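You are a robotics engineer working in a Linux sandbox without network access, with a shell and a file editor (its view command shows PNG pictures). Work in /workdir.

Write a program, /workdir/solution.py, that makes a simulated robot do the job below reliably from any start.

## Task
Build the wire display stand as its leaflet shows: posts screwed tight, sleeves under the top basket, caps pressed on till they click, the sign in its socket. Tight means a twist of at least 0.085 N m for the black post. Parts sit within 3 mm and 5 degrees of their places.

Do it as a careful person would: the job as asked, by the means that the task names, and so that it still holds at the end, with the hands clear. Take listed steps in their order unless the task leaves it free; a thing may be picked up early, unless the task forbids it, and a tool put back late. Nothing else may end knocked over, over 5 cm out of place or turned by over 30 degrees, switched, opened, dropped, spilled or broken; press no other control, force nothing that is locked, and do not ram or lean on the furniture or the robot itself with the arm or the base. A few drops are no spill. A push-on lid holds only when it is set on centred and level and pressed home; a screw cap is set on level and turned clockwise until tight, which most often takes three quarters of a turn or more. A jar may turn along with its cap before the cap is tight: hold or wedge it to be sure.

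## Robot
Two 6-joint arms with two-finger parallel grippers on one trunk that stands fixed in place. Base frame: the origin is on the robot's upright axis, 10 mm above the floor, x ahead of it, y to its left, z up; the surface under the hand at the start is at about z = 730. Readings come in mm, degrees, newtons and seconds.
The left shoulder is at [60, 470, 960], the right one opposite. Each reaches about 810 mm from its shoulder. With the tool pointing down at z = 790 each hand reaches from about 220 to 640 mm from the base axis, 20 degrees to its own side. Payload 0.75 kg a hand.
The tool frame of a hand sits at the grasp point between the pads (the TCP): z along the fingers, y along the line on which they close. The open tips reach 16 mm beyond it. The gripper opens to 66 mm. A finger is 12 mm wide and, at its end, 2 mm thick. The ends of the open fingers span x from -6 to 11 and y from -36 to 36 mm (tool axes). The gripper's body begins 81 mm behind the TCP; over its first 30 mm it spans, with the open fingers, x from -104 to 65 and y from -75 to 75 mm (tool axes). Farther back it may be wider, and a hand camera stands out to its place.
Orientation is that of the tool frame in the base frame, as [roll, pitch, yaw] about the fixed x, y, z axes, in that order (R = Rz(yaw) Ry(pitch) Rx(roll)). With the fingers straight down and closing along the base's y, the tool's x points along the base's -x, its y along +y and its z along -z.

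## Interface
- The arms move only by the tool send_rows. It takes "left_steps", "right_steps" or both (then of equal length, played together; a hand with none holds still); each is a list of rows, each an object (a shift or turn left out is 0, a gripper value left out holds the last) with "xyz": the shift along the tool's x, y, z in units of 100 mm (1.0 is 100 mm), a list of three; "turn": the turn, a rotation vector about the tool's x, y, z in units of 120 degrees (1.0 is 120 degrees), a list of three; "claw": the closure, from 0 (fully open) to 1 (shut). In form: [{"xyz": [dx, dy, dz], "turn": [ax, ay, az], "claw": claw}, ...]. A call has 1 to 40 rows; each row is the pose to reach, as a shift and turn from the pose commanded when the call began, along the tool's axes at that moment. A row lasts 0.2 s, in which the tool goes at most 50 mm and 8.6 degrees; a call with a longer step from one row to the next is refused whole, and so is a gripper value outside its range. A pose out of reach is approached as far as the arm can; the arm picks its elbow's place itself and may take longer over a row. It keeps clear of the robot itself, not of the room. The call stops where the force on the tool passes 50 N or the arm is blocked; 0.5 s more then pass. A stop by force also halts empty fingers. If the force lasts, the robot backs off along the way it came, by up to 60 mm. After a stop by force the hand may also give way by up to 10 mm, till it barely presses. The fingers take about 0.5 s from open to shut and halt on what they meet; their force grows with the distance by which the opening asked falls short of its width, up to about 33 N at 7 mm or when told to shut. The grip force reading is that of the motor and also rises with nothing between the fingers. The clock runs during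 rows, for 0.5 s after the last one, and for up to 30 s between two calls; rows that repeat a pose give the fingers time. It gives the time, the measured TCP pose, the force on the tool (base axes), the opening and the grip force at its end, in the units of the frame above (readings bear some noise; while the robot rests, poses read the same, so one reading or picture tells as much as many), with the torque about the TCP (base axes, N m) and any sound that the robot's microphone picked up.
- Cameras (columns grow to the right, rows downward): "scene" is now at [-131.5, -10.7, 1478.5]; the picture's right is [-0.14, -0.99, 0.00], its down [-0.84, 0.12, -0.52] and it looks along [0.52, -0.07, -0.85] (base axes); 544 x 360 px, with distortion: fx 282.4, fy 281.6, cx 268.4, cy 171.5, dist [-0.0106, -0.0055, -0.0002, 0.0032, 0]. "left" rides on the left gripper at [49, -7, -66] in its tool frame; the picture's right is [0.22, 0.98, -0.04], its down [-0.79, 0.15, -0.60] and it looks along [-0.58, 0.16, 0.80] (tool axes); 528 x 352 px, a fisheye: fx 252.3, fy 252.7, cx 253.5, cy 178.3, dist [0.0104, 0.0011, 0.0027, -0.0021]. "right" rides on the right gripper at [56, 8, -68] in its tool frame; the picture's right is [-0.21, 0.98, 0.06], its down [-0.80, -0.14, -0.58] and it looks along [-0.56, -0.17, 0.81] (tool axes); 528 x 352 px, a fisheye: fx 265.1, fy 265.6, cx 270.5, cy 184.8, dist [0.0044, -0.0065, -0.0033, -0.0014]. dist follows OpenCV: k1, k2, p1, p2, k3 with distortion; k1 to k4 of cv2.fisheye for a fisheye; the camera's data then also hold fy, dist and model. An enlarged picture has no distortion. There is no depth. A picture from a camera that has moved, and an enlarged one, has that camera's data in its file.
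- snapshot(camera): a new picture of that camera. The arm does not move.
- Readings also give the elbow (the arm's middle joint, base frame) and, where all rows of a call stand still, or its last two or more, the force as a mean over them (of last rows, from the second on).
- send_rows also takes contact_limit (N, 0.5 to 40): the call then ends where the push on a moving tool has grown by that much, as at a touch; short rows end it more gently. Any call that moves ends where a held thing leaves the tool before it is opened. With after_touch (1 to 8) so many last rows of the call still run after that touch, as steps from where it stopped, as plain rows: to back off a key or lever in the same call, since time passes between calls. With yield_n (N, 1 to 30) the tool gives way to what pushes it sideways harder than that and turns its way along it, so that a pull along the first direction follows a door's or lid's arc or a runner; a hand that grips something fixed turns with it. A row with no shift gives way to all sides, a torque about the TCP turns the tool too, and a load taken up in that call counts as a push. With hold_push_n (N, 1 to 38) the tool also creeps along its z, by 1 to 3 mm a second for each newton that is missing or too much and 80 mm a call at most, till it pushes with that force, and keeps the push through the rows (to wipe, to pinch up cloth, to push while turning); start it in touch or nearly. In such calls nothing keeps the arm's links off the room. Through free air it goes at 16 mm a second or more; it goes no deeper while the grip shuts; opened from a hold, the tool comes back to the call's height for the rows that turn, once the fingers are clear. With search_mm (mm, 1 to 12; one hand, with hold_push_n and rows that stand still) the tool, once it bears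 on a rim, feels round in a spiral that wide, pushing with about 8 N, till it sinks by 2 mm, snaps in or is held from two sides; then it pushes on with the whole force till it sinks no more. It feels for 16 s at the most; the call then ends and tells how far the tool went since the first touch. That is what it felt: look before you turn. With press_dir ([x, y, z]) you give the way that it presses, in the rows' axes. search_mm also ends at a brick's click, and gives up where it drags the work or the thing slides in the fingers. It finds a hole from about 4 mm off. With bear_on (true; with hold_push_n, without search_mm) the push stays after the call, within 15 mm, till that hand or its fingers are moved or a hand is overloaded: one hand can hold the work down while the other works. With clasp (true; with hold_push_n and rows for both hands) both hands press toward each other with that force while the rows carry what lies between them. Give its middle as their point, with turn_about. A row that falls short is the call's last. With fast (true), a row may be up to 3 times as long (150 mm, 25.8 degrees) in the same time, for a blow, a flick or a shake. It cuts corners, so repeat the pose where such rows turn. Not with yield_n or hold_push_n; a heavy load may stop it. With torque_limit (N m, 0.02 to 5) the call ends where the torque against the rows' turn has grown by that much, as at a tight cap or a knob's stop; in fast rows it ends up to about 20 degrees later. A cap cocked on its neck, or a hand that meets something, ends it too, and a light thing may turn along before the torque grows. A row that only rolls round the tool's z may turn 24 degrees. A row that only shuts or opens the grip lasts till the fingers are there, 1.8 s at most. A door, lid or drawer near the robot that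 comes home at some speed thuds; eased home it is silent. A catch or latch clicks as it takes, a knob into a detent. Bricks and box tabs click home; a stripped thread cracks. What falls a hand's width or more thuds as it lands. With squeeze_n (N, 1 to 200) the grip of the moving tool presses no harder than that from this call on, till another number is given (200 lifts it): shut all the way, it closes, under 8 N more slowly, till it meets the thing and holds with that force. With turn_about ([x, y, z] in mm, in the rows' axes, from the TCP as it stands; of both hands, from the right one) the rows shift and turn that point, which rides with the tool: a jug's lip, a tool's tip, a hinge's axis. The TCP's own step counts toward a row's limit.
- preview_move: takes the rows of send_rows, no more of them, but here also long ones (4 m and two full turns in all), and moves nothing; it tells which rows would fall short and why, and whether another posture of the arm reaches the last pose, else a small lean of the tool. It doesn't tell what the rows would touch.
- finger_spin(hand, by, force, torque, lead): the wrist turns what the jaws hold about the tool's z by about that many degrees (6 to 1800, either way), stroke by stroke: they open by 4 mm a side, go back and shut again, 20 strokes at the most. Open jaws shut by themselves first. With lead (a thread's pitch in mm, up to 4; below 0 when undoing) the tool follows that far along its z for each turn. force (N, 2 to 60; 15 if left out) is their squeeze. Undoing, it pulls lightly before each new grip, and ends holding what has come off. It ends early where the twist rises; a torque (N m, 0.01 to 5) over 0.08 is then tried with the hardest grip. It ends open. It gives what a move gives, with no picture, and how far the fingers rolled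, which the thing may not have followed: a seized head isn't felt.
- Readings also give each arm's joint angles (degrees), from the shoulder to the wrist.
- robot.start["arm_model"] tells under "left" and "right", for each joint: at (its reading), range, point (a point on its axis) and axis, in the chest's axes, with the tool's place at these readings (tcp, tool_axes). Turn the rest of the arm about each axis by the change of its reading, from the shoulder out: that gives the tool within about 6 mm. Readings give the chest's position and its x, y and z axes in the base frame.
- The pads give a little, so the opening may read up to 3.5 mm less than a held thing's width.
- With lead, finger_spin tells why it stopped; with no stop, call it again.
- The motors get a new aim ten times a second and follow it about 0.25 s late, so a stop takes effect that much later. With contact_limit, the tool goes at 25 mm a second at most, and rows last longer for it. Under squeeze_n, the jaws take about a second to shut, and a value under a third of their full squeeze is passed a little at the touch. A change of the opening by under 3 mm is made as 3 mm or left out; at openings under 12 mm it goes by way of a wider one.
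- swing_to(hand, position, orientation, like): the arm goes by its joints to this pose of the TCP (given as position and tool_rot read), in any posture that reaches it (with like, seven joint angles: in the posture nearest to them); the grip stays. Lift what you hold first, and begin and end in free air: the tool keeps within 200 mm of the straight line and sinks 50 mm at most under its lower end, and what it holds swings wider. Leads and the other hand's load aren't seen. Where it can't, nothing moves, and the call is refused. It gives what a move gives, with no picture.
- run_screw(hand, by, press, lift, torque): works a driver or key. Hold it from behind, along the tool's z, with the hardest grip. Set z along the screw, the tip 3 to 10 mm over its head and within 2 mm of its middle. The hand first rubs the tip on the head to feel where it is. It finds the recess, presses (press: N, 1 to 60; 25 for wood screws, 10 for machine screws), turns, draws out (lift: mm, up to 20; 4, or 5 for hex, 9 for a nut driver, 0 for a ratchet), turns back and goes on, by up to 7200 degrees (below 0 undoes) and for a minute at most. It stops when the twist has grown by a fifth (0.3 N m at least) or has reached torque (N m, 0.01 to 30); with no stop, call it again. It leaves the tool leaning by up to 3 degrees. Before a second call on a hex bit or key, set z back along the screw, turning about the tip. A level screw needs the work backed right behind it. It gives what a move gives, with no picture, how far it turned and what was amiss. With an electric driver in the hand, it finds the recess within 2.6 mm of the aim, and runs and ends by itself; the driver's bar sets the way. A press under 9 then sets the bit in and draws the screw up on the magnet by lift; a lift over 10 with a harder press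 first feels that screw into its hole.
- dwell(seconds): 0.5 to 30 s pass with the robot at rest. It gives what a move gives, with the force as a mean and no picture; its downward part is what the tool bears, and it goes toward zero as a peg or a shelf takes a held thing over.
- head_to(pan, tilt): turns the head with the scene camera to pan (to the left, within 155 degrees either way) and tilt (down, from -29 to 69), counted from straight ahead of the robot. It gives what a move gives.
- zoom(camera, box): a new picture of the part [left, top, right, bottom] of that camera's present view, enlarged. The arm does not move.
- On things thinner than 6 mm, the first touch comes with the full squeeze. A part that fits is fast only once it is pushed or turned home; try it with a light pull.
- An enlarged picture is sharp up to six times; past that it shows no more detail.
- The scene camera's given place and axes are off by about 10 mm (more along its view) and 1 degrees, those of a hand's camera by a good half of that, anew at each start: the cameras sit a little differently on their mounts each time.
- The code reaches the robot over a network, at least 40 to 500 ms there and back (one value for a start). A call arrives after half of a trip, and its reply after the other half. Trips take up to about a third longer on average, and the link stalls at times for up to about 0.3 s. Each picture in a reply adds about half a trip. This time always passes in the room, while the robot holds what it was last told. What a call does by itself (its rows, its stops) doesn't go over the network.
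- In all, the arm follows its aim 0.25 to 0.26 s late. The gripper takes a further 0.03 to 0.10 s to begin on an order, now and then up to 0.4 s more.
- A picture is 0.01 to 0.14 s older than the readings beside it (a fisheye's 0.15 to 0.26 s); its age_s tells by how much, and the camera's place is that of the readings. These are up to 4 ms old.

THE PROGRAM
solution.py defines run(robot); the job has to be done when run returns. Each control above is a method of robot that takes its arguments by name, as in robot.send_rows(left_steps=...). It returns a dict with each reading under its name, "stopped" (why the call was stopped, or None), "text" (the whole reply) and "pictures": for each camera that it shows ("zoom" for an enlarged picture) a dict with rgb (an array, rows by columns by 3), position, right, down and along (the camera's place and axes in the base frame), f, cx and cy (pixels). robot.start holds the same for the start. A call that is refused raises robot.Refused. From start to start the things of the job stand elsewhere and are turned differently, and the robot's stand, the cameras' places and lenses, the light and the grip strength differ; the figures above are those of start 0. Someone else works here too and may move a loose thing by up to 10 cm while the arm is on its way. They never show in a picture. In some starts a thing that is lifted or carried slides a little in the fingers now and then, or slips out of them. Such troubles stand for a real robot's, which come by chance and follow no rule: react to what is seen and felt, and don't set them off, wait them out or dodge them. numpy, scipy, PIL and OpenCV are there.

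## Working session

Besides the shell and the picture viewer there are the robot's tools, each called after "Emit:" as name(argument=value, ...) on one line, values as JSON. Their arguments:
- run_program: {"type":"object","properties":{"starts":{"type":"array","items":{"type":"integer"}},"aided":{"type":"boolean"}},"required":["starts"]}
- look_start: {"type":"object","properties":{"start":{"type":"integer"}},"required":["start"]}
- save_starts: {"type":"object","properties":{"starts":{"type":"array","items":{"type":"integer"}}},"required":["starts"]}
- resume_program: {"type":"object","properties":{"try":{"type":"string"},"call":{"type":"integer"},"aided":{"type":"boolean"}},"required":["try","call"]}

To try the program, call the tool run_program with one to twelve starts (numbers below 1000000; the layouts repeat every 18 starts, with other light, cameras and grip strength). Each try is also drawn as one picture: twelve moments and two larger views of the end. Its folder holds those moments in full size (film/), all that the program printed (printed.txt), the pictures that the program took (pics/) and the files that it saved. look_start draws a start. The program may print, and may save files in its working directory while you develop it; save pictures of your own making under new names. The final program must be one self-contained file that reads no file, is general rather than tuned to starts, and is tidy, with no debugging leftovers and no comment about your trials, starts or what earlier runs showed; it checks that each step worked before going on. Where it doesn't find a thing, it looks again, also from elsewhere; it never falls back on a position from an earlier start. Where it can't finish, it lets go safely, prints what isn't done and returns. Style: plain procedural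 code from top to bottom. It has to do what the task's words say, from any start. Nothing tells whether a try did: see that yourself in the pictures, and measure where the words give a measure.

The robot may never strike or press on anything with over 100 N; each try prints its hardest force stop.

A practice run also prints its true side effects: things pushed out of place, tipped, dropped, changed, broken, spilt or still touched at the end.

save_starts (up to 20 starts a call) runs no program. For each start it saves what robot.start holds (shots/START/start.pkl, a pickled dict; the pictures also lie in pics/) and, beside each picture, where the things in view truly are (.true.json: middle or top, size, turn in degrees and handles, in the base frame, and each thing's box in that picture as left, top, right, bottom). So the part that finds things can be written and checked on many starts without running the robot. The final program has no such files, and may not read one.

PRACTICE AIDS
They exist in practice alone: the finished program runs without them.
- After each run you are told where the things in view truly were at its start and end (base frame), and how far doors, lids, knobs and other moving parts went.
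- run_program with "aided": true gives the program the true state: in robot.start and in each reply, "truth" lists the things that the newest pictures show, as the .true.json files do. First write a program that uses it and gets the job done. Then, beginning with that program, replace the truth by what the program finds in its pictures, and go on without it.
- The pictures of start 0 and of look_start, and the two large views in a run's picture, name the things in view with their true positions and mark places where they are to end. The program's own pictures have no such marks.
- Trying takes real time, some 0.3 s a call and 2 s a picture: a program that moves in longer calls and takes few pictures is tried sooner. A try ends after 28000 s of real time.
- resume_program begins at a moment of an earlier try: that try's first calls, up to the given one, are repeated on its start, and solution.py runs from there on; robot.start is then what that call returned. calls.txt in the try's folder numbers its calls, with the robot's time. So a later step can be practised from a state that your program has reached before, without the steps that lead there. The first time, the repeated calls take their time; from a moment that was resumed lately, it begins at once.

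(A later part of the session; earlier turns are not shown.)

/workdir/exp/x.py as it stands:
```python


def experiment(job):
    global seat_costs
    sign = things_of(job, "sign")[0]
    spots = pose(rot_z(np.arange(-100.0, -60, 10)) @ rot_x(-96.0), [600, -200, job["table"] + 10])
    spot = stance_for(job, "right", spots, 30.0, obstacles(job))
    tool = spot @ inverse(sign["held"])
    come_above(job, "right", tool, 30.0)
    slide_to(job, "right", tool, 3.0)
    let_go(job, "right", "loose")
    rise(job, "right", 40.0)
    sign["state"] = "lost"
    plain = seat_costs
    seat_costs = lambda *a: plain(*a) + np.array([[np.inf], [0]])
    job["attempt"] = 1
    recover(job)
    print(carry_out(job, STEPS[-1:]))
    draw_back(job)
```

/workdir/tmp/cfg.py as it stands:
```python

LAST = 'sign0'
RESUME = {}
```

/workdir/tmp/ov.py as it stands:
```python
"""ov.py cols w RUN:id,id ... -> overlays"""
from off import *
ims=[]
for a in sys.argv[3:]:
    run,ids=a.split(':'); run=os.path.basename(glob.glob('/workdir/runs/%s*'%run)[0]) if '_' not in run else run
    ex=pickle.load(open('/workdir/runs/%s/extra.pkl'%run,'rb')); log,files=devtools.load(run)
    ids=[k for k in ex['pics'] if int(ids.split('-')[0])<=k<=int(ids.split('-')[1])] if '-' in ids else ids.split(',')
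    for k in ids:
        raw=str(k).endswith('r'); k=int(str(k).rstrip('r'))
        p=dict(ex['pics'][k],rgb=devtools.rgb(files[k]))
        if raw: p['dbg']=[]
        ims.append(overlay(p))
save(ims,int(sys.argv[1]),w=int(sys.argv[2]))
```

```bash
cd /workdir; python tools_log.py 057_start186 290 298 | cut -c1-230; cat src/motion.py src/world.py
```

```text
290 send_rows {'left_steps': 1, 'squeeze_n': 200} t 437.8 l p[396.2,-4.5,749.3] q[54.7,62.7,45.9,-0.2,70.4,-45.4] F[8.7,-11.8,0.1] M[0.24,0.08,-0.01] w19.5 g32.8 {}
291 send_rows {'left_steps': 9} t 440.3 l p[396.1,-4.1,802.2] q[54.7,57.8,45.1,-0.2,76.1,-44.9] F[1.6,-2.9,-5.2] M[-0.23,-0.06,0.04] w19.5 g32.8 {}
292 dwell {'seconds': 0.5} t 441.5 {}
294 swing_to {} t 443.1 l p[404.3,-4.2,827.2] q[54.1,55.8,44.3,-0.2,77.3,-44.8] F[1.8,-2.2,-3.5] M[-0.16,-0.08,0.01] w19.4 g32.7 {}
295 swing_to {} t 444.7 l p[621.4,240.9,867.2] q[21.6,52.1,44.3,1.8,73.5,-2.6] F[17.7,-6.8,-0.4] M[0.2,0.17,-0.03] w19.4 g33.1 {}
296 swing_to {} t 446.1 l p[624.1,336.8,814.9] q[14.2,55.8,46.7,-2.7,76.1,-10.5] F[10.1,-2.2,-1.1] M[0.07,0.25,0.0] w0.0 g26.1 {'stopped': 'stopped (left hand): the held thing left the tool; the commanded pose is now the measured 
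297 send_rows {'left_steps': 1, 'squeeze_n': 200} t 447.1 l p[624.1,336.8,814.9] q[14.2,55.8,46.7,-2.7,76.0,-10.5] F[10.9,-2.3,0.3] M[0.07,0.23,0.01] w0.0 g25.6 {}
298 send_rows {'left_steps': 1, 'squeeze_n': 200} t 448.2 l p[624.7,336.3,816.5] q[14.1,55.8,46.4,-2.3,76.2,-10.5] F[9.3,-2.5,0.3] M[0.06,0.23,0.04] w35.0 g0.0 {}


# ---------------------------------------------------------------- reading and moving the arms

WEIGHT = {"base": 0.0, "basket": 0.38, "post": 0.03, "sleeve": 0.0, "cap": 0.0, "sign": 0.0, "tongue": 0.0}
SHOULDER_STRENGTH = 11.3        # N m of gravity against which a shoulder still rises


def gravity_torques(hand, q, kg=0.0, centre=ORIGIN):
    """What each joint bears of the arm's weight and of a load, whose centre is given in the tool's frame."""
    tool, points, axes = chain(hand, q)
    shoulder, elbow, wrist = (points[..., k, :] for k in (1, 2, 3))
    masses = ((0.8, 0.35 * shoulder + 0.65 * elbow, 2), (0.75, (elbow + wrist) / 2, 3),
              (0.8, apply(tool, [-15.0, 0.0, -115.0]), 6), (kg, (tool @ shift(centre))[..., :3, 3], 6))
    return sum(-9.81e-3 * kg * np.cross(axes, place[..., None, :] - points)[..., 2] * (np.arange(6) < joints)
               for kg, place, joints in masses)


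def burden(job, hand, q):
    load = job[hand]["load"]
    if load:
        return gravity_torques(hand, q, WEIGHT[load["kind"]], load["held"][:3, 3])
    return gravity_torques(hand, q, -job[hand].get("push", 0.0) / 9.81)


def note_readings(job, reply):
    """Keep both arms' readings; the pose reading sharpens the coarser joint readings."""
    for hand in HANDS:
        arm = job[hand]
        read = pose(Rotation.from_euler("xyz", reply[hand + "_tool_rot"], degrees=True).as_matrix(),
                    reply[hand + "_position"])
        q = np.delete(np.array(reply[hand + "_joint angles"], float), 2)
        tool, slopes = jacobian(hand, q)
        weight = np.array([1, 1, 1, 2, 2, 2.0])
        q += np.linalg.lstsq(np.vstack([slopes * weight[:, None], 2 * np.eye(6)]),
                             np.append(pose_gap(read, tool) * weight, np.zeros(6)), rcond=None)[0]
        arm["way"] = np.clip(arm["way"] + (q - arm.get("q", q)) / 0.25, -1, 1)
        arm.update(q=q, read=read, width=reply[hand + "_width"], gravity=burden(job, hand, q),
                   force=np.array(reply[hand + "_wrist_force"]), torque=np.array(reply[hand + "_ft_torque"]))
    job.update(still=False, heard=job.get("heard", "") + str(reply.get("heard") or ""))
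    return reply


def rest(job):
    """Let the arms come to rest, so that readings and pictures agree."""
    if not job["still"]:
        note_readings(job, job["robot"].dwell(seconds=0.5))
        job["still"] = True


def joint_errors(errors, gravity, way):
    """By how much the joints truly differ from their readings: offset, give under load, and play."""
    return errors[:6] + errors[6:12] * gravity + errors[12:18] * way


def true_joints(job, hand):
    arm = job[hand]
    return arm["q"] + joint_errors(arm["errors"], arm["gravity"], arm["way"])


def true_tool(job, hand):
    return forward(hand, true_joints(job, hand))


def command_for(job, hand, q, way):
    """The command that leaves the soft joints truly at q when they arrive going this way (0: staying)."""
    arm, gravity = job[hand], burden(job, hand, q)
    sag = np.array([0, 0.155, 0.125, 0.75, 0.42, 0]) * gravity + arm["sag"]
    friction = np.array([0.11, 0.34 + 0.068 * abs(gravity[1]), 0.3 + 0.055 * abs(gravity[2]), 0.12, 0.22, 0.22]) + arm["friction"]
    friction[2] -= np.interp(q[2], (25, 35, 55), (0.45, 0.2, 0.0))      # a stretched elbow is shaken loose by the aim's jitter
    return q - joint_errors(arm["errors"], gravity, np.where(way, way, arm["way"])) - sag + way * friction


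def swing_to_command(job, hand, command):
    goal = forward(hand, command)
    reply = note_readings(job, job["robot"].swing_to(
        hand=hand, position=goal[:3, 3].tolist(), like=np.insert(command, 2, 0.0).tolist(),
        orientation=Rotation.from_matrix(goal[:3, :3]).as_euler("xyz", degrees=True).tolist()))
    job[hand]["aim"] = command_for(job, hand, true_joints(job, hand), np.zeros(6)) if reply["stopped"] else command
    return reply


def play(job, hand, commands, opening=None, **options):
    """Send joint commands as rows. Tells whether all of them were played."""
    arm = job[hand]
    filled, last = [], arm["aim"]
    for q in commands:
        gap = pose_gap(forward(hand, q), forward(hand, last))
        turn_limit = 23.0 if np.array_equal(q[:5], arm["aim"][:5]) and np.array_equal(q[:5], last[:5]) else 7.5
        count = int(max(1, np.ceil(length(gap[:3]) / 42), np.ceil(length(gap[3:]) / turn_limit),
                        np.ceil(np.abs(q - last).max() / 23)))
        filled += list(np.linspace(last, q, count + 1)[1:])
        last = q
    for first in range(0, len(filled), 40):
        batch = np.array(filled[first:first + 40])
        rows = [{"xyz": (step[:3, 3] / 100).tolist(), "turn": (vector_of(step[:3, :3]) / 120).tolist()}
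                for step in inverse(forward(hand, arm["aim"])) @ forward(hand, batch)]
        if opening is not None:
            rows[0]["claw"] = float(np.clip(1 - opening / FULL_OPENING, 0, 1))
        reply = note_readings(job, job["robot"].send_rows(**{hand + "_steps": rows}, **options))
        arm["aim"] = batch[-1]
        if reply["stopped"]:
            note(job, "stop", reply["stopped"])  #dev
            arm["aim"] = command_for(job, hand, true_joints(job, hand), np.zeros(6))
            return False
    return True


def follow(job, hand, path, learn=True, **options):
    """Lead the true joints along a path, allowing for sag and friction, and learn from where they end."""
    arm = job[hand]
    last, commands = true_joints(job, hand), []
    for q in path:
        way = np.sign(q - last) * (np.abs(q - last) > 0.02)
        commands.append(command_for(job, hand, q, way))
        last = q
    done = play(job, hand, commands, **options)
    if done and learn and abs(arm["force"][2]) < 12:
        miss = np.clip(true_joints(job, hand) - last, -0.8, 0.8) * [1, 1, 1, abs(last[4]) > 25, 1, 0]
        arm["sag"] = np.clip(arm["sag"] + 0.35 * miss, -1.5, 1.5)
        arm["friction"] = np.clip(arm["friction"] - 0.15 * miss * way, -0.1, 0.3)
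    return done


def straight_joints(hand, q, goal, step, point=ORIGIN):
    """Joint angles along the straight way from q to the goal pose."""
    first = forward(hand, q)
    gap = pose_gap(goal, first)
    path = [q]
    for share in np.linspace(0, 1, int(max(length(gap[:3]) / step, length(gap[3:]) / 4.0)) + 2)[1:]:
        between = pose(rot_of(gap[3:] * share) @ first[:3, :3], first[:3, 3] + gap[:3] * share)
        path.append(solve_near(hand, between, path[-1], point))
    return path[1:]


def glide(job, hand, goal, step=10.0, point=ORIGIN, **options):
    """Move the true tool along a straight line, step mm a row."""
    return follow(job, hand, straight_joints(hand, true_joints(job, hand), goal, step, point), **options)


def nudge(job, hand, wanted, point=ORIGIN, lever=0.0, learn=True, rows=1):
    """Shift and turn the tool a little, by as few joints as will do it, since each joint that moves adds its error.

    The shift is that of the given point of the tool; a degree of turn counts as lever millimetres.
    """
    q = true_joints(job, hand)
    weight = np.append([1.0, 1.0, 0.3], lever * np.array([0.3, 0.3, 1.0]))
    slopes = jacobian(hand, q, point)[1] * weight[:, None]
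    choices = []
    for used in grid(*[(0, 1)] * 6):
        step = np.linalg.lstsq(np.vstack([slopes * used, 0.4 * np.eye(6)]), np.append(wanted * weight, np.zeros(6)), rcond=None)[0]
        cost = length(slopes @ step - wanted * weight) ** 2 + used @ [0.12, 0.1, 0.2, 0.6, 0.2, 0.1] + 0.4 * step @ step
        choices.append((cost, step))
    return follow(job, hand, np.linspace(q, q + min(choices, key=lambda choice: choice[0])[1], rows + 1)[1:], learn)


def settle(job, hand, goal, point=ORIGIN, within=0.8, height=1.5, tries=8, lever=0.0):
    """Creep till a point of the tool stands where the goal pose puts it. Returns what is still missing."""
    for attempt in range(tries + 1):
        gap = pose_gap(goal, true_tool(job, hand), point)
        miss = max(np.hypot(length(gap[:2]), lever * gap[5]) / within, (abs(gap[2]) + lever * length(gap[3:5]) / 2) / height)
        aligned = length(gap[3:]) < 1.2 or attempt > 1
        if attempt == tries or job[hand]["force"][2] > 15 or (miss < max(1, attempt / 2.5) and aligned):
            return gap[:3]
        if aligned and length(gap[:3]) < 6:
            nudge(job, hand, gap, point, lever)
        else:
            glide(job, hand, goal, 6.0, point)


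def swing(job, hand, q, halvings=3):
    """Go by the joints to the true angles q."""
    start = true_joints(job, hand)
    job[hand]["sag"] *= 0.5
    try:
        reply = swing_to_command(job, hand, command_for(job, hand, q, np.sign(np.round(q - start))))
    except job["robot"].Refused as refusal:
        if not halvings:
            raise Trouble("the %s arm cannot swing: %s" % (hand, refusal))
        swing(job, hand, (start + q) / 2, halvings - 1)
        swing(job, hand, q, halvings - 1)
        return
    if reply["stopped"]:
        raise Trouble("the %s arm was stopped on its way: %s" % (hand, reply["stopped"]))


def travel(job, hand, goal):
    """Bring an arm to true joint angles by a clear way; slowly with the basket, or while the shoulder rises under strain."""
    load = job[hand]["load"]
    for q in route(job, hand, goal):
        start = true_joints(job, hand)
        path = np.linspace(start, q, 3 + int(np.abs((q - start) / [2, 2, 2, 5, 4, 6]).max()))[1:]
        slow = (burden(job, hand, path)[:, 1] > 8.5) & (q[1] < start[1] - 5) | bool(load and load["kind"] == "basket")
        if slow.any() and not follow(job, hand, path[:np.flatnonzero(slow)[-1] + 1]):
            raise Trouble("the %s arm was stopped on its way" % hand)
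        swing(job, hand, q)
    rest(job)


def set_grip(job, hand, opening):
    """Open or shut the fingers, with the joints held midway in their friction so that the hand stays where it is."""
    job[hand]["asked"] = opening
    play(job, hand, [command_for(job, hand, true_joints(job, hand), np.zeros(6))], opening, squeeze_n=200)
    return job[hand]["width"]


def thing_balls(job, kind):
    """Balls that cover a thing, in its own frame."""
    if kind in ("base", "basket"):
        balls = grid(np.linspace(-110, 110, 9), np.linspace(-60, 60, 5), (12,), (14,))
        if kind == "base":
            balls = np.vstack([balls + [0, 0, SHELF_HEIGHT, 0], balls - [0, 0, 4, 3], np.insert(CORNERS + 57 * UP, 3, 11.0, axis=1)])
    elif kind == "sign":
        balls = np.vstack([grid(np.linspace(-42, 42, 6), (0,), (38, 53, 68), (8,)), grid((-5, 5), (0,), (6, 18), (6,))])
    else:
        balls = {"post": grid((0,), (0,), np.linspace(9, 141, 11), (9.5,)), "cap": np.array([[0, 0, 8, 12.0]]),
                 "sleeve": np.array([[0, 0, 9, 15.0], [0, 0, 17, 12.0]])}[kind]
    return balls * job["scale"]


def box_in(frame, centre, half, rounding, bottom, top):
    """A prism given in a frame that stands about upright."""
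    middle = apply(frame, [*centre[:2], (bottom + top) / 2])
    return prism(middle, yaw_of(frame), half, rounding, frame[2, 3] + bottom, frame[2, 3] + top)


# Front and left side from the table's corner, bottom and top: the side table's slab and frame, and what stands on it.
SIDE_TABLE = ((-50, -10, 130, 162), (-20, -40, -700, 162), (180, -40, 0, 210), (180, -80, 0, 700), (70, -260, 0, 300),
              (40, 130, 490, 700))


def room_prisms(job):
    """The table, the robot's bench, the leaflet, and the higher table with its lamp beyond the table's right edge."""
    corner = shift(UP * job["table"]) @ job["corner"]
    return [prism((600, 0), 0, (2000, 2000), 0, 0, job["table"]),
            prism((-100, 0), 0, (310, 2000), 0, 0, 840),
            prism((1290, 0), 0, (500, 2000), 0, 0, job["table"] + 300),
            *(box_in(corner, (front + 500, left - 500), (500, 500), 0, bottom, top) for front, left, bottom, top in SIDE_TABLE)]


def thing_prisms(job, kind, frame):
    """Prisms that cover a thing, and the room under the basket, where a hand would be caught."""
    if tilt_of(frame) > 20:
        return [prism(ball, 0, (0, 0), ball[3], ball[2] - ball[3], ball[2] + ball[3])
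                for ball in placed_balls(frame, thing_balls(job, kind))]
    boxes = {"base": [(0, 0, 112, 62, 0, SHELF_HEIGHT, SHELF_HEIGHT + 24)] + [(x, y, 0, 0, 13, 0, STUD_TOP) for x, y, _ in CORNERS],
             "basket": [(0, 0, 112, 62, 0, -120, 24), (0, 66, 14, 6, 0, 0, 26)] + [(x, y, 0, 0, 14, -120, 24) for x, y, _ in CORNERS],
             "sign": [(0, 0, 50, 2 + 0.4 * tilt_of(frame), 0, PLATE_FOOT, SIGN_TOP), (0, 0, TONGUE, 2, 0, 0, PLATE_FOOT)],
             "post": [(0, 0, 0, 0, 10, 0, POST_LENGTH)], "sleeve": [(0, 0, 0, 0, 13, 0, 26)], "cap": [(0, 0, 0, 0, 11, 0, 16)]}
    return [box_in(frame, box[:2], box[2:4], *box[4:]) for box in np.array(boxes[kind]) * job["scale"]]


def fixture_prisms(fixture):
    return [box_in(fixture["pose"] @ frame, (0, 0), half, 0, -BOARD_TOP, top) for frame, half, top in fixture["boxes"]]


def obstacles(job, ignore=()):
    """All that stands in the arms' way. Till the table has been surveyed, the arms keep high above it."""
    prisms = room_prisms(job) + [prism((740, 0), 0, (500, 2000), 0, 0, job["table"] + 165)] * (not job["surveyed"])
    for thing in job["fixtures"] + job["things"]:
        if thing["state"] not in ("held", "lost") and not any(thing is other for other in ignore):
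            prisms += fixture_prisms(thing) if "boxes" in thing else thing_prisms(job, thing["kind"], thing["pose"])
    return prisms
```

```bash
cd /workdir; grep -h -B3 'left the tool' runs/0[45]*/notes.txt | grep 'grip\|stop \|has-\|swing' | cut -c1-130 | head -60; cd tmp; python ov.py 2 400 057_start186:372,369 2>&1 | tail -1
```

```text
198 grip left basket 3.40 [0.18 0.   0.6 ]
202 stop stopped in row 4 (left hand): the held thing left the tool; the commanded pose is now the measured one
225 grip left basket 3.40 [-0.13  0.    0.36]
226 stop stopped in row 8 (left hand): the held thing left the tool; the commanded pose is now the measured one
195 grip right basket 3.40 [-0.22 -0.   -0.99]
196 stop stopped in row 7 (right hand): the held thing left the tool; the commanded pose is now the measured one
342 grip left base 15.20 [-0.71  0.   -0.73]
343 stop stopped in row 39 (left hand): the held thing left the tool; the commanded pose is now the measured one
161 grip left basket 3.60 [-0.4  -0.   -0.53]
162 stop stopped in row 6 (left hand): the held thing left the tool; the commanded pose is now the measured one
187 grip left basket 2.00 [-0.21  0.   -0.57]
188 stop stopped in row 7 (left hand): the held thing left the tool; the commanded pose is now the measured one
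319 grip right basket 3.40 [ 0.86  0.   -0.28]
320 stop stopped in row 6 (right hand): the held thing left the tool; the commanded pose is now the measured one
119 stop stopped in row 13 (right hand): the held thing left the tool; the commanded pose is now the measured one
212 grip right base 14.50 [ 0.13  0.   -0.29]
213 stop stopped in row 31 (right hand): the held thing left the tool; the commanded pose is now the measured one
290 grip left cap 19.50 [-0.27 -0.   -1.74]
296 TROUBLE slide_base > move_parts > relay > put > come_above > travel > swing <run_path>.Trouble: the left arm was stopped on it
231 grip right base 14.30 [-0.03  0.   -0.46]
232 stop stopped in row 28 (right hand): the held thing left the tool; the commanded pose is now the measured one
171 grip left basket 3.50 [-0.85 -0.   -1.25]
172 stop stopped in row 8 (left hand): the held thing left the tool; the commanded pose is now the measured one
```

```bash
cd /workdir && ls && wc -l src/*.py && cat mk.py && cat build.sh
```

```text
both.sh
build.sh
devtools.py
exp
mk.py
old
pics
runs
sheet.py
shots
solution.py
src
src_045b
src_046
src_047
src_049
src_055
start0
tmp
tools_log.py
   221 src/calib.py
    55 src/devlog.py
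   190 src/kin.py
   204 src/motion.py
   337 src/plan.py
   116 src/shapes.py
   666 src/skills.py
   124 src/space.py
    69 src/start.py
   382 src/steps.py
   234 src/survey.py
   374 src/vis.py
    59 src/world.py
  3031 total
"""mk.py LAST [run:mark ...]  -> builds solution.py (dev) and prints the resume arguments"""
import sys,pickle,base64,subprocess,re
last=sys.argv[1]; R={}
for a in sys.argv[2:]:
    run,m=a.split(':'); n,blob=pickle.load(open(f'runs/{run}/extra.pkl','rb'))['marks'][m]
    log=pickle.load(open(f'runs/{run}/log.pkl','rb')); r=[x[3] for x in log if x[0]<=n and 'left_position' in x[3]][-1]
    total=max(int(l.split()[0].rstrip('.:')) for l in open(f'runs/{run}/calls.txt') if re.match(r'\s*\d+',l))
    import zlib; j=pickle.loads(zlib.decompress(blob)); j.pop('inland',0); blob=zlib.compress(pickle.dumps(j))
    R[(r['t'],*r['left_position'],*r['right_position'])]=(m,base64.b64encode(blob).decode())
    print(run,'call',total-sum(x[0]>n and 'refused' not in x[3] for x in log))
open('tmp/cfg.py','w').write('\nLAST = %r\nRESUME = %r\n'%(last,R))
subprocess.run(['./build.sh','tmp/cfg.py','exp/main.py']+['exp/x.py']*(last=='x'))
#!/bin/bash
# usage: build.sh main-file   (dev build)
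cd /workdir; : > tmp/lib.py
for f in kin motion shapes space world vis calib survey plan skills steps start; do [ -f src/$f.py ] && cat src/$f.py >> tmp/lib.py; done
cat tmp/lib.py "$@" src/devlog.py > solution.py; python -c "import ast;ast.parse(open('solution.py').read())"
```

```bash
cd /workdir && cat src/steps.py
```

```text
# ---------------------------------------------------------------- finding things again

def find_shelf(job, shelf, reach):
    """Search for a shelf round the place where it was; the basket may also have come down askew. Tells whether it was found."""
    hand, kind, state, rods = nearer_hand(job, shelf), shelf["kind"], shelf["state"], rods_of(job, shelf["kind"])
    heights = job["table"] + np.array([0, 20, 40]) if state == "lost" else shelf["pose"][2, 3:]
    levels = pose(rot_z(yaw_of(shelf["pose"])), np.outer(heights, UP) + shelf["pose"][:3, 3] * [1, 1, 0])
    set_grip(job, hand, FULL_OPENING)
    face(job, hand, levels[0, :3, 3], 1.5 * reach + np.array([220, 260, 310]), things=job["things"])
    pic = take_picture(job, hand, around(levels[0], 130 + reach, 130 + reach, 0))
    others = [job["base"]] if kind == "basket" else in_state([job["basket"]], "held")
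    hidden, levels = covered_by(job, pic, others * (state != "parked")), inverse(pic["pose"]) @ levels
    fits = [fit_shelf(job, pic, kind, search_level(pic, rods, level, some, 15 + some / 4, hidden), (3, 2, 1.5, 1.5), hidden, 0.15)
            for level in levels for some in (12, reach)]
    if kind == "basket" and state != "parked":
        x, y, turn = grid(*[np.arange(-reach, reach + 1, 8)] * 2, np.arange(-36, 37, 6)).T
        guesses = np.vstack(levels[:, None] @ pose(rot_z(turn), np.stack([x, y, 0 * x], -1)))
        frames = [fit["pose"] for fit in fits] + [search_shelf(pic, rods, guesses, hidden, (6, 5, 4, 3, 2.5, 2, 1.5))]
        fits += [fit_shelf(job, pic, kind, frame, hidden=hidden) for frame in frames]
    fit = max(fits, key=lambda fit: fit["share"])
    frame, former = pic["pose"] @ fit["pose"], shelf["pose"]
    note(job, "shelf", kind, fit["share"], pose_gap(frame, shelf["pose"]))  #dev
    if fit["share"] < 0.35:
        return False
    set_pose(job, shelf, frame if kind == "basket" else pose(rot_z(yaw_of(frame)), [*frame[:2, 3], job["table"]]))
    shelf["doubt"] = doubt_of(1.0, 3.0) if kind == "basket" else doubt_of((0.3, 0.3, 1.0), (3, 3, 1.5))
    seen = look(job, [hand], [shelf], outer_points(job, shelf))[0]
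    if not seen:
        set_pose(job, shelf, former)
    elif kind == "basket":
        on_base = inverse(job["base"]["pose"]) @ shelf["pose"]
        shelf["state"] = "parked" if length(on_base[:2, 3]) < 70 and on_base[2, 3] > 30 and tilt_of(on_base) < 5 else "loose"
    return seen


def resting_poses(job, part):
    """The ways in which a part may stand or lie where it is."""
    frame = part["pose"]
    centre = outer_points(job, part).mean(0)
    rots = [frame[:3, :3]]
    if part["kind"] == "sleeve" and part["state"] != "loose":
        return seat(job, "sleeve", part["corner"]) @ shift(np.outer(np.arange(0, ENTRY["sleeve"], 10), UP))
    if is_fallen_sign(part):
        return frame @ pose(rot_x(np.arange(-20, 21, 10)), SIGN_TOP * UP) @ shift(-SIGN_TOP * UP)
    if part["kind"] == "sign" and part["state"] == "loose":
        slide, tip = np.vstack([grid(np.arange(-30, 31, 10), (0,)), grid((-20, 0, 20), (-38, -19, 19, 38))]).T
        return frame @ pose(rot_y(tip), np.outer(slide, [1, 0, 0]) + PLATE_FOOT * UP) @ shift(-PLATE_FOOT * UP)
    if part["kind"] == "post" and tilt_of(frame) > 45:
        rots.append(frame[:3, :3] @ rot_x(180.0))
    if part["kind"] in ("sleeve", "cap") and part["state"] == "loose":
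        rots = [np.eye(3), rot_x(180.0), *rot_z(np.arange(0, 360, 30)) @ rot_x(90.0 + 9 * (part["kind"] == "sleeve"))]
    return pose(np.array(rots), centre) @ shift(-apply(inverse(frame), centre))


def identify(job, part):
    """Look closely at a part's place from two sides, and find how it stands or lies. If it is not there, it is lost."""
    hand, state, frames, points = nearer_hand(job, part), part["state"], resting_poses(job, part), outer_points(job, part)
    set_grip(job, hand, FULL_OPENING)
    cameras, pics, choices = [], [], []
    for _ in range(2):
        cameras.append(face(job, hand, points.mean(0), close_distances(points), cameras, [part]))
        pics.append(take_picture(job, hand, points))
    part["state"] = "lost"
    for frame in frames:
        middle = shift(-apply(inverse(frame), points.mean(0)))
        first = measure(job, pics[0], dict(part, pose=frame), doubt_of(3.0 if abs(frame[2, 2]) > 0.7 else 9.0, 4.0, middle))
        second = measure(job, pics[1], dict(part, pose=first["pose"]), doubt_of(3.0, 2.5, middle))
        choices.append((np.mean([fit["share"] * (fit["count"] > 20) for fit in (first, second)]) + 0.02 * frame[2, 2], second["pose"]))
    share, frame = max(choices, key=lambda choice: choice[0])
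    note(job, "identify", part["kind"], np.array([choice[0] for choice in choices]), frame[:3, 3], tilt_of(frame))  #dev
    if share > (0.6 if part["kind"] in ("sleeve", "cap") else 0.45):
        part.update(state=state, pose=frame, doubt=doubt_of(2.0, 1.5))
        observe(job, pics, [part])


def search_table(job):
    """Survey the table anew, and have a close look at each part that turns up in a new place."""
    sure = [(part["kind"], part["pose"]) for part in in_state(things_of(job, *WANTED), "loose")]
    last_seen = np.mean([part["pose"][:2, 3] for part in in_state(job["things"], "lost")], axis=0)
    places = np.vstack([places_to_see(job), np.clip(last_seen + grid((-50, 50), (-50, 50)), (330, job["corner"][1, 3] + 60), (680, 500))])
    views, cameras, ruled_out = [], [], {kind: [] for kind in WANTED}
    for turn in range(6):
        if turn % 2 == 0:
            draw_back(job)
            job["surveyed"] = False
            views += look_over(job, places, cameras)
            job["surveyed"] = True
        read_views(job, views, ruled_out)
        for part in in_state(things_of(job, *WANTED), "loose"):
            same = [frame for kind, frame in sure if kind == part["kind"] and length(frame[:3, 3] - part["pose"][:3, 3]) < 5]
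            if same:
                part["pose"] = same[0]
                continue
            identify(job, part)
            if part["state"] == "lost":
                ruled_out[part["kind"]].append(part["pose"])
            else:
                sure.append((part["kind"], part["pose"]))
        if not in_state(job["things"], "lost"):
            return
    raise Trouble("the %s is nowhere to be seen" % in_state(job["things"], "lost")[0]["kind"])


def draw_back(job):
    """Bring both hands clear of the work. They keep what they carry, and let go of all else."""
    for hand in HANDS:
        thing = job[hand]["load"]
        job[hand]["push"] = 0.0
        if thing:
            set_grip(job, hand, 0.0)
        if thing is job["base"]:
            let_go(job, hand, "loose")
        elif thing and not is_gripping(job, hand, thing["kind"]):
            let_go(job, hand, "lost")
        elif not thing and job[hand]["asked"] <= LOOSE_HOLD:
            set_grip(job, hand, job[hand]["width"] + 12)
    for hand in sorted(HANDS, key=lambda hand: bool(job[hand]["load"])):
        for _ in range(3):
            if clearance(job, hand, true_joints(job, hand), hand_balls(job, hand), obstacles(job)) < 7:
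                rise(job, hand, 22.0)
        park(job, hand)


def recover(job):
    """After a step has gone wrong, draw back and see how things stand now."""
    job["surveyed"] = job["begun"]
    draw_back(job)
    if not job["begun"]:
        return
    for shelf in [job["base"]] + in_state([job["basket"]], "loose", "parked", "lost"):
        if not find_shelf(job, shelf, 120):
            raise Trouble("the %s is nowhere to be seen" % shelf["kind"])
    part = job["at hand"]
    if part["kind"] == "sign" and part["state"] == "held":
        part.update(part["as gripped"])
    if part["kind"] in WANTED and part["state"] == "lost" and part["corner"] is not None:
        part.update(state="placed", pose=seat(job, part["kind"], part["corner"]))
    if part["kind"] in WANTED and part["state"] in ("loose", "placed", "seated"):
        identify(job, part)
    if in_state(job["things"], "lost"):
        empty_hands(job)
        search_table(job)


# ---------------------------------------------------------------- the steps of the job

def check_parts(job):
    """Have a closer look at the sign, which the hands pass closely, and at the small parts that showed but faintly."""
    for part in in_state(things_of(job, "sign", "sleeve", "cap"), "loose"):
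        if part["kind"] == "sign" or part["likeness"] < 0.7:
            identify(job, part)
    if in_state(job["things"], "lost"):
        search_table(job)


def make_room(job):
    """Choose the work place. If the posts' holder leaves none, push its near end a little aside."""
    if choose_work_place(job, 6.0):
        return
    if not job.get("made room"):
        posts = sorted(things_of(job, "post"), key=lambda post: post["pose"][0, 3])
        drag_by(job, posts[1], 53 * unit(np.cross(UP, posts[-1]["pose"][:3, 3] - posts[0]["pose"][:3, 3])))
        job["made room"] = True
        park(job, "left")
        for post in posts:
            post["state"] = "lost"
        search_table(job)
    if not choose_work_place(job, 2.5):
        raise Trouble("there is no place for the base where the hands reach all its corners")


def relay(job, thing, plan):
    if plan["cost"] == np.inf:
        raise Trouble("no hand can move the %s as it has to" % thing["kind"])
    take(job, plan["hand"], thing, plan["tool"])
    put(job, plan["hand"], plan["spot"])


def park_basket(job):
    """The basket lies where the hands reach best, so it is laid across the base, clear of the studs, till its turn comes."""
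    base, basket = job["base"], job["basket"]
    empty_hands(job)
    for _ in range(3):
        studs = placed_balls(base["pose"], np.insert(CORNERS + UP * STUD_FOOT, 3, 0.0, axis=1) * job["scale"])
        if basket["state"] == "parked" and ball_gaps(studs, thing_prisms(job, "basket", basket["pose"])).min() > 25:
            job["parking"] = inverse(base["pose"]) @ basket["pose"]
            return
        plan = plan_parking(job)
        job["parking"] = inverse(base["pose"]) @ plan["spot"]
        relay(job, basket, plan)
    raise Trouble("the basket does not stay across the base")


def shift_board(job, way):
    """Slide the board by the sign that stands in it; the parts on it go along."""
    sign = things_of(job, "sign")[0]
    riders = [part for part in in_state(things_of(job, "sleeve", "cap"), "loose") if off_board(job, part["pose"][:3, 3]) < -3]
    locate(job, nearer_hand(job, sign), sign)
    went = drag_by(job, sign, way)
    note(job, "board", way, went)  #dev
    for thing in riders + [job["board"]]:
        thing["pose"] = shift(went) @ thing["pose"]
    for part in riders:
        unsettle(part, 0.0, (4, 4, 0))
    job["board shift"] = job["board shift"] + went


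def move_parts(job, reserved, is_in_way):
    """Carry the small parts that are in the way to free spots outside the reserved room."""
    for kind in ("sleeve", "cap"):
        for part, corner, _ in pairings(job, kind):
            if is_in_way(part, ball_gaps(placed_balls(part["pose"], thing_balls(job, kind)), reserved).min()):
                note(job, "move", kind, part["pose"][:3, 3])  #dev
                relay(job, part, plan_relay(job, part, seat_costs(job, kind, corner), reserved + base_lane(job)))


def base_lane(job):
    """The room that the base needs on its way to its work place."""
    if job["base"]["state"] == "fitted":
        return []
    walk = plan_slide(job, obstacles(job, things_of(job, "base", "basket", "sleeve", "cap")))["walk"]
    return [one for frame in [*walk[::3], job["work"]] for one in thing_prisms(job, "basket", frame)]


def taking_cost(job, part, later=False):
    prisms = later_obstacles(job, part["kind"], [part]) if later else obstacles(job, [part])
    return least_costs(job, part["kind"], part["pose"], prisms).min()


def is_covered(job, part):
    """Whether the sign, with the board in its own place, keeps the hands from a part behind it."""
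    sign = things_of(job, "sign")[0]
    frame = shift(-job["board shift"]) @ sign["pose"]
    prisms = obstacles(job, [part, sign]) + thing_prisms(job, "sign", frame)
    is_behind = 0 < part["pose"][0, 3] - frame[0, 3] < 130 and not is_fallen_sign(sign)
    return is_behind and least_costs(job, part["kind"], part["pose"], prisms).min() > 2 * RELAY_COST


def uncover_parts(job):
    """Draw the board forward till the parts behind the sign can be taken out, and push it back."""
    empty_hands(job)
    sign, board = things_of(job, "sign")[0], job["board"]
    way = -42 * unit(sign["pose"][:3, 1] * [1, 1, 0] * np.sign(sign["pose"][0, 1]))
    for _ in range(3):
        covered = [part for part in in_state(things_of(job, "sleeve", "cap"), "loose") if is_covered(job, part)]
        if not covered:
            break
        lane = [box_in(shift(step) @ board["pose"], (0, 0), board["boxes"][0][1], 0, 0, 12) for step in (way, -job["board shift"])]
        if length(job["board shift"]) < 60 and max(taking_cost(job, part) for part in covered) > 2 * RELAY_COST:
            move_parts(job, lane, lambda part, gap: gap < 0 and off_board(job, part["pose"][:3, 3]) > -3
                       and off_board(job, part["pose"][:3, 3] - way) < off_board(job, part["pose"][:3, 3]) - 2)
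            shift_board(job, way)
        else:
            move_parts(job, lane, lambda part, gap: any(part is one for one in covered))
    if job["board shift"].any():
        shift_board(job, -job["board shift"])
        job["board shift"] = ORIGIN


def drag_base(job):
    """Draw the base toward its work place by one corner; at that reach it is too heavy to lift."""
    base, basket = job["base"], job["basket"]
    plan = plan_slide(job, obstacles(job, [base, basket]))
    note(job, "walk", plan["hand"], plan["cost"], len(plan["walk"]) // 13, pose_gap(plan["path"][-1], plan["path"][0]), 180 - tilt_of(plan["tool"]))  #dev
    if plan["cost"] == np.inf:
        raise Trouble("the base cannot be slid to its work place")
    hand = plan["hand"]
    take_hold(job, hand, base, plan["tool"])
    joints = [true_joints(job, hand)]
    for tool in plan["path"][1:] @ inverse(base["held"]):
        tool[2, 3] = true_tool(job, hand)[2, 3] + 1.0
        joints += straight_joints(hand, joints[-1], tool, 6.0)
    if not follow(job, hand, joints[1:], learn=False):
        raise Trouble("the base is stuck")
    lead = np.zeros(3)
    for _ in range(4):
        missing = pose_gap(tool, true_tool(job, hand), pads_of("base"))[:3] * [1, 1, 0]
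        if length(missing) > 2.5:
            lead += unit(missing) * min(length(missing), 5.0)
            glide(job, hand, shift(lead) @ tool, 4.0, learn=False)
    note(job, "dragged", hand, job[hand]["width"], lead, missing)  #dev
    let_go(job, hand, "loose")
    rise(job, hand, LIFT["base"])
    if not (find_shelf(job, base, 48) and find_shelf(job, basket, 48)):
        raise Trouble("the base is not where it was slid to")
    note(job, "slid", pose_gap(plan["path"][-1], base["pose"]), off_work_place(job, base["pose"]), pose_gap(base["pose"] @ job["parking"], basket["pose"]))  #dev


def slide_base(job):
    """Clear the base's way and bring it to its work place, in as many goes as it takes."""
    base = job["base"]
    for go in range(10):
        park_basket(job)
        if off_work_place(job, base["pose"]) < 6 + 1.5 * go and upright_costs(job, base["pose"]).min(0).max() < np.inf:
            base["state"], job["work"] = "fitted", base["pose"]
            return
        move_parts(job, base_lane(job), lambda part, gap: gap < 8 or taking_cost(job, part, True) > taking_cost(job, part) + RELAY_COST)
        drag_base(job)
    raise Trouble("the base does not come to its work place")


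def lay_out_parts(job):
    """Move the small parts that could not be carried to the stand from where they are."""
    empty_hands(job)
    for kind in ("sleeve", "cap"):
        for part, corner, cost in pairings(job, kind):
            if cost > 1.5 * RELAY_COST:
                plan = plan_relay(job, part, seat_costs(job, kind, corner))
                note(job, "lay out", kind, corner, cost, plan["cost"])  #dev
                if plan["cost"] < cost - 2:
                    relay(job, part, plan)


def slide_sign(job, sign):
    """Slide the sign a little along its slot, away from the side table, which gives the hand more room."""
    along = unit(sign["pose"][:3, 0] * [1, 1, 0] * np.sign(sign["pose"][1, 0]))
    way = min((26 if job["attempt"] else 20) - pose_gap(sign["pose"], job["board"]["pose"])[:3] @ along, 25)
    if way > 5:
        drag_by(job, sign, way * along)
    locate(job, nearer_hand(job, sign), sign)


def fetch(job, kind, corner):
    """Get a part for this corner in hand, by way of a spot on the table if need be; one that sits askew there comes first."""
    parts = things_of(job, kind)
    astray = [part for part in in_state(parts, "loose") if length(pose_gap(part["pose"], seat(job, kind, corner))[:2]) < 15]
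    thing = (astray + parts)[0]
    if kind in ROUND and not astray:
        thing = next(part for part, paired, _ in pairings(job, kind) if paired == corner)
    job["at hand"] = thing
    if kind == "sign":
        locate(job, nearer_hand(job, thing), thing)
    onward = seat_costs(job, kind, corner if kind in ROUND else None)
    for _ in range(3):
        plan = plan_fetch(job, thing, onward, obstacles(job, [thing] + [job["board"]] * is_fallen_sign(thing)), kind == "sign")
        note(job, "fetch", kind, corner, plan["hand"], plan["cost"], 180 - tilt_of(plan["tool"]))  #dev
        if plan["cost"] < np.inf:
            take(job, plan["hand"], thing, plan["tool"])
            return
        if kind in ("sleeve", "cap") and is_covered(job, thing):
            uncover_parts(job)
        elif kind in ROUND:
            relay(job, thing, plan_relay(job, thing, onward))
        elif kind == "sign" and not is_fallen_sign(thing):
            slide_sign(job, thing)
    raise Trouble("no hand can bring the %s to the stand" % kind)


def loaded_hand(job):
    return next(hand for hand in HANDS if job[hand]["load"])


def fit_part(job, kind, corner=0):
    """Bring a part to its seat and make it fast, going on from wherever an earlier attempt has left it."""
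    parts = things_of(job, kind)
    if kind in ROUND and job["attempt"] % 2 == 0:
        empty_hands(job)
    if not in_state(parts, "held", "placed", "seated"):
        fetch(job, kind, corner)
        mark(job, "has-%s%d" % (kind, corner))  #dev
    if in_state(parts, "held"):
        for limit in (15, 30) if kind == "sign" else ():
            if leaving_costs(job, loaded_hand(job), seat(job, kind), ENTRY[kind] + LOOK_GAP, obstacles(job))[1].min() > limit:
                pass_on(job, loaded_hand(job))
        insert(job, loaded_hand(job), corner)
        mark(job, "on-%s%d" % (kind, corner))  #dev
    thing = in_state(parts, "placed", "seated")[0]
    if thing["state"] == "placed" and not is_on_seat(job, thing, 3.5 * (kind in ("post", "cap", "sign"))):
        thing["state"] = "loose"
        raise Trouble("the %s has not come onto its seat" % kind)
    thing["state"] = "seated"
    if kind == "post":
        screw_in(job, thing)
    if kind == "cap":
        press_home(job, thing)
    if kind == "sign" and overhang(job, thing) > MOST_OVERHANG:
        set_upright(job, thing)
    if not is_on_seat(job, thing):
        raise Trouble("the %s does not sit right" % kind)
    thing.update(state="fitted", pose=seat(job, kind, corner) if kind in ROUND else thing["pose"])
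```

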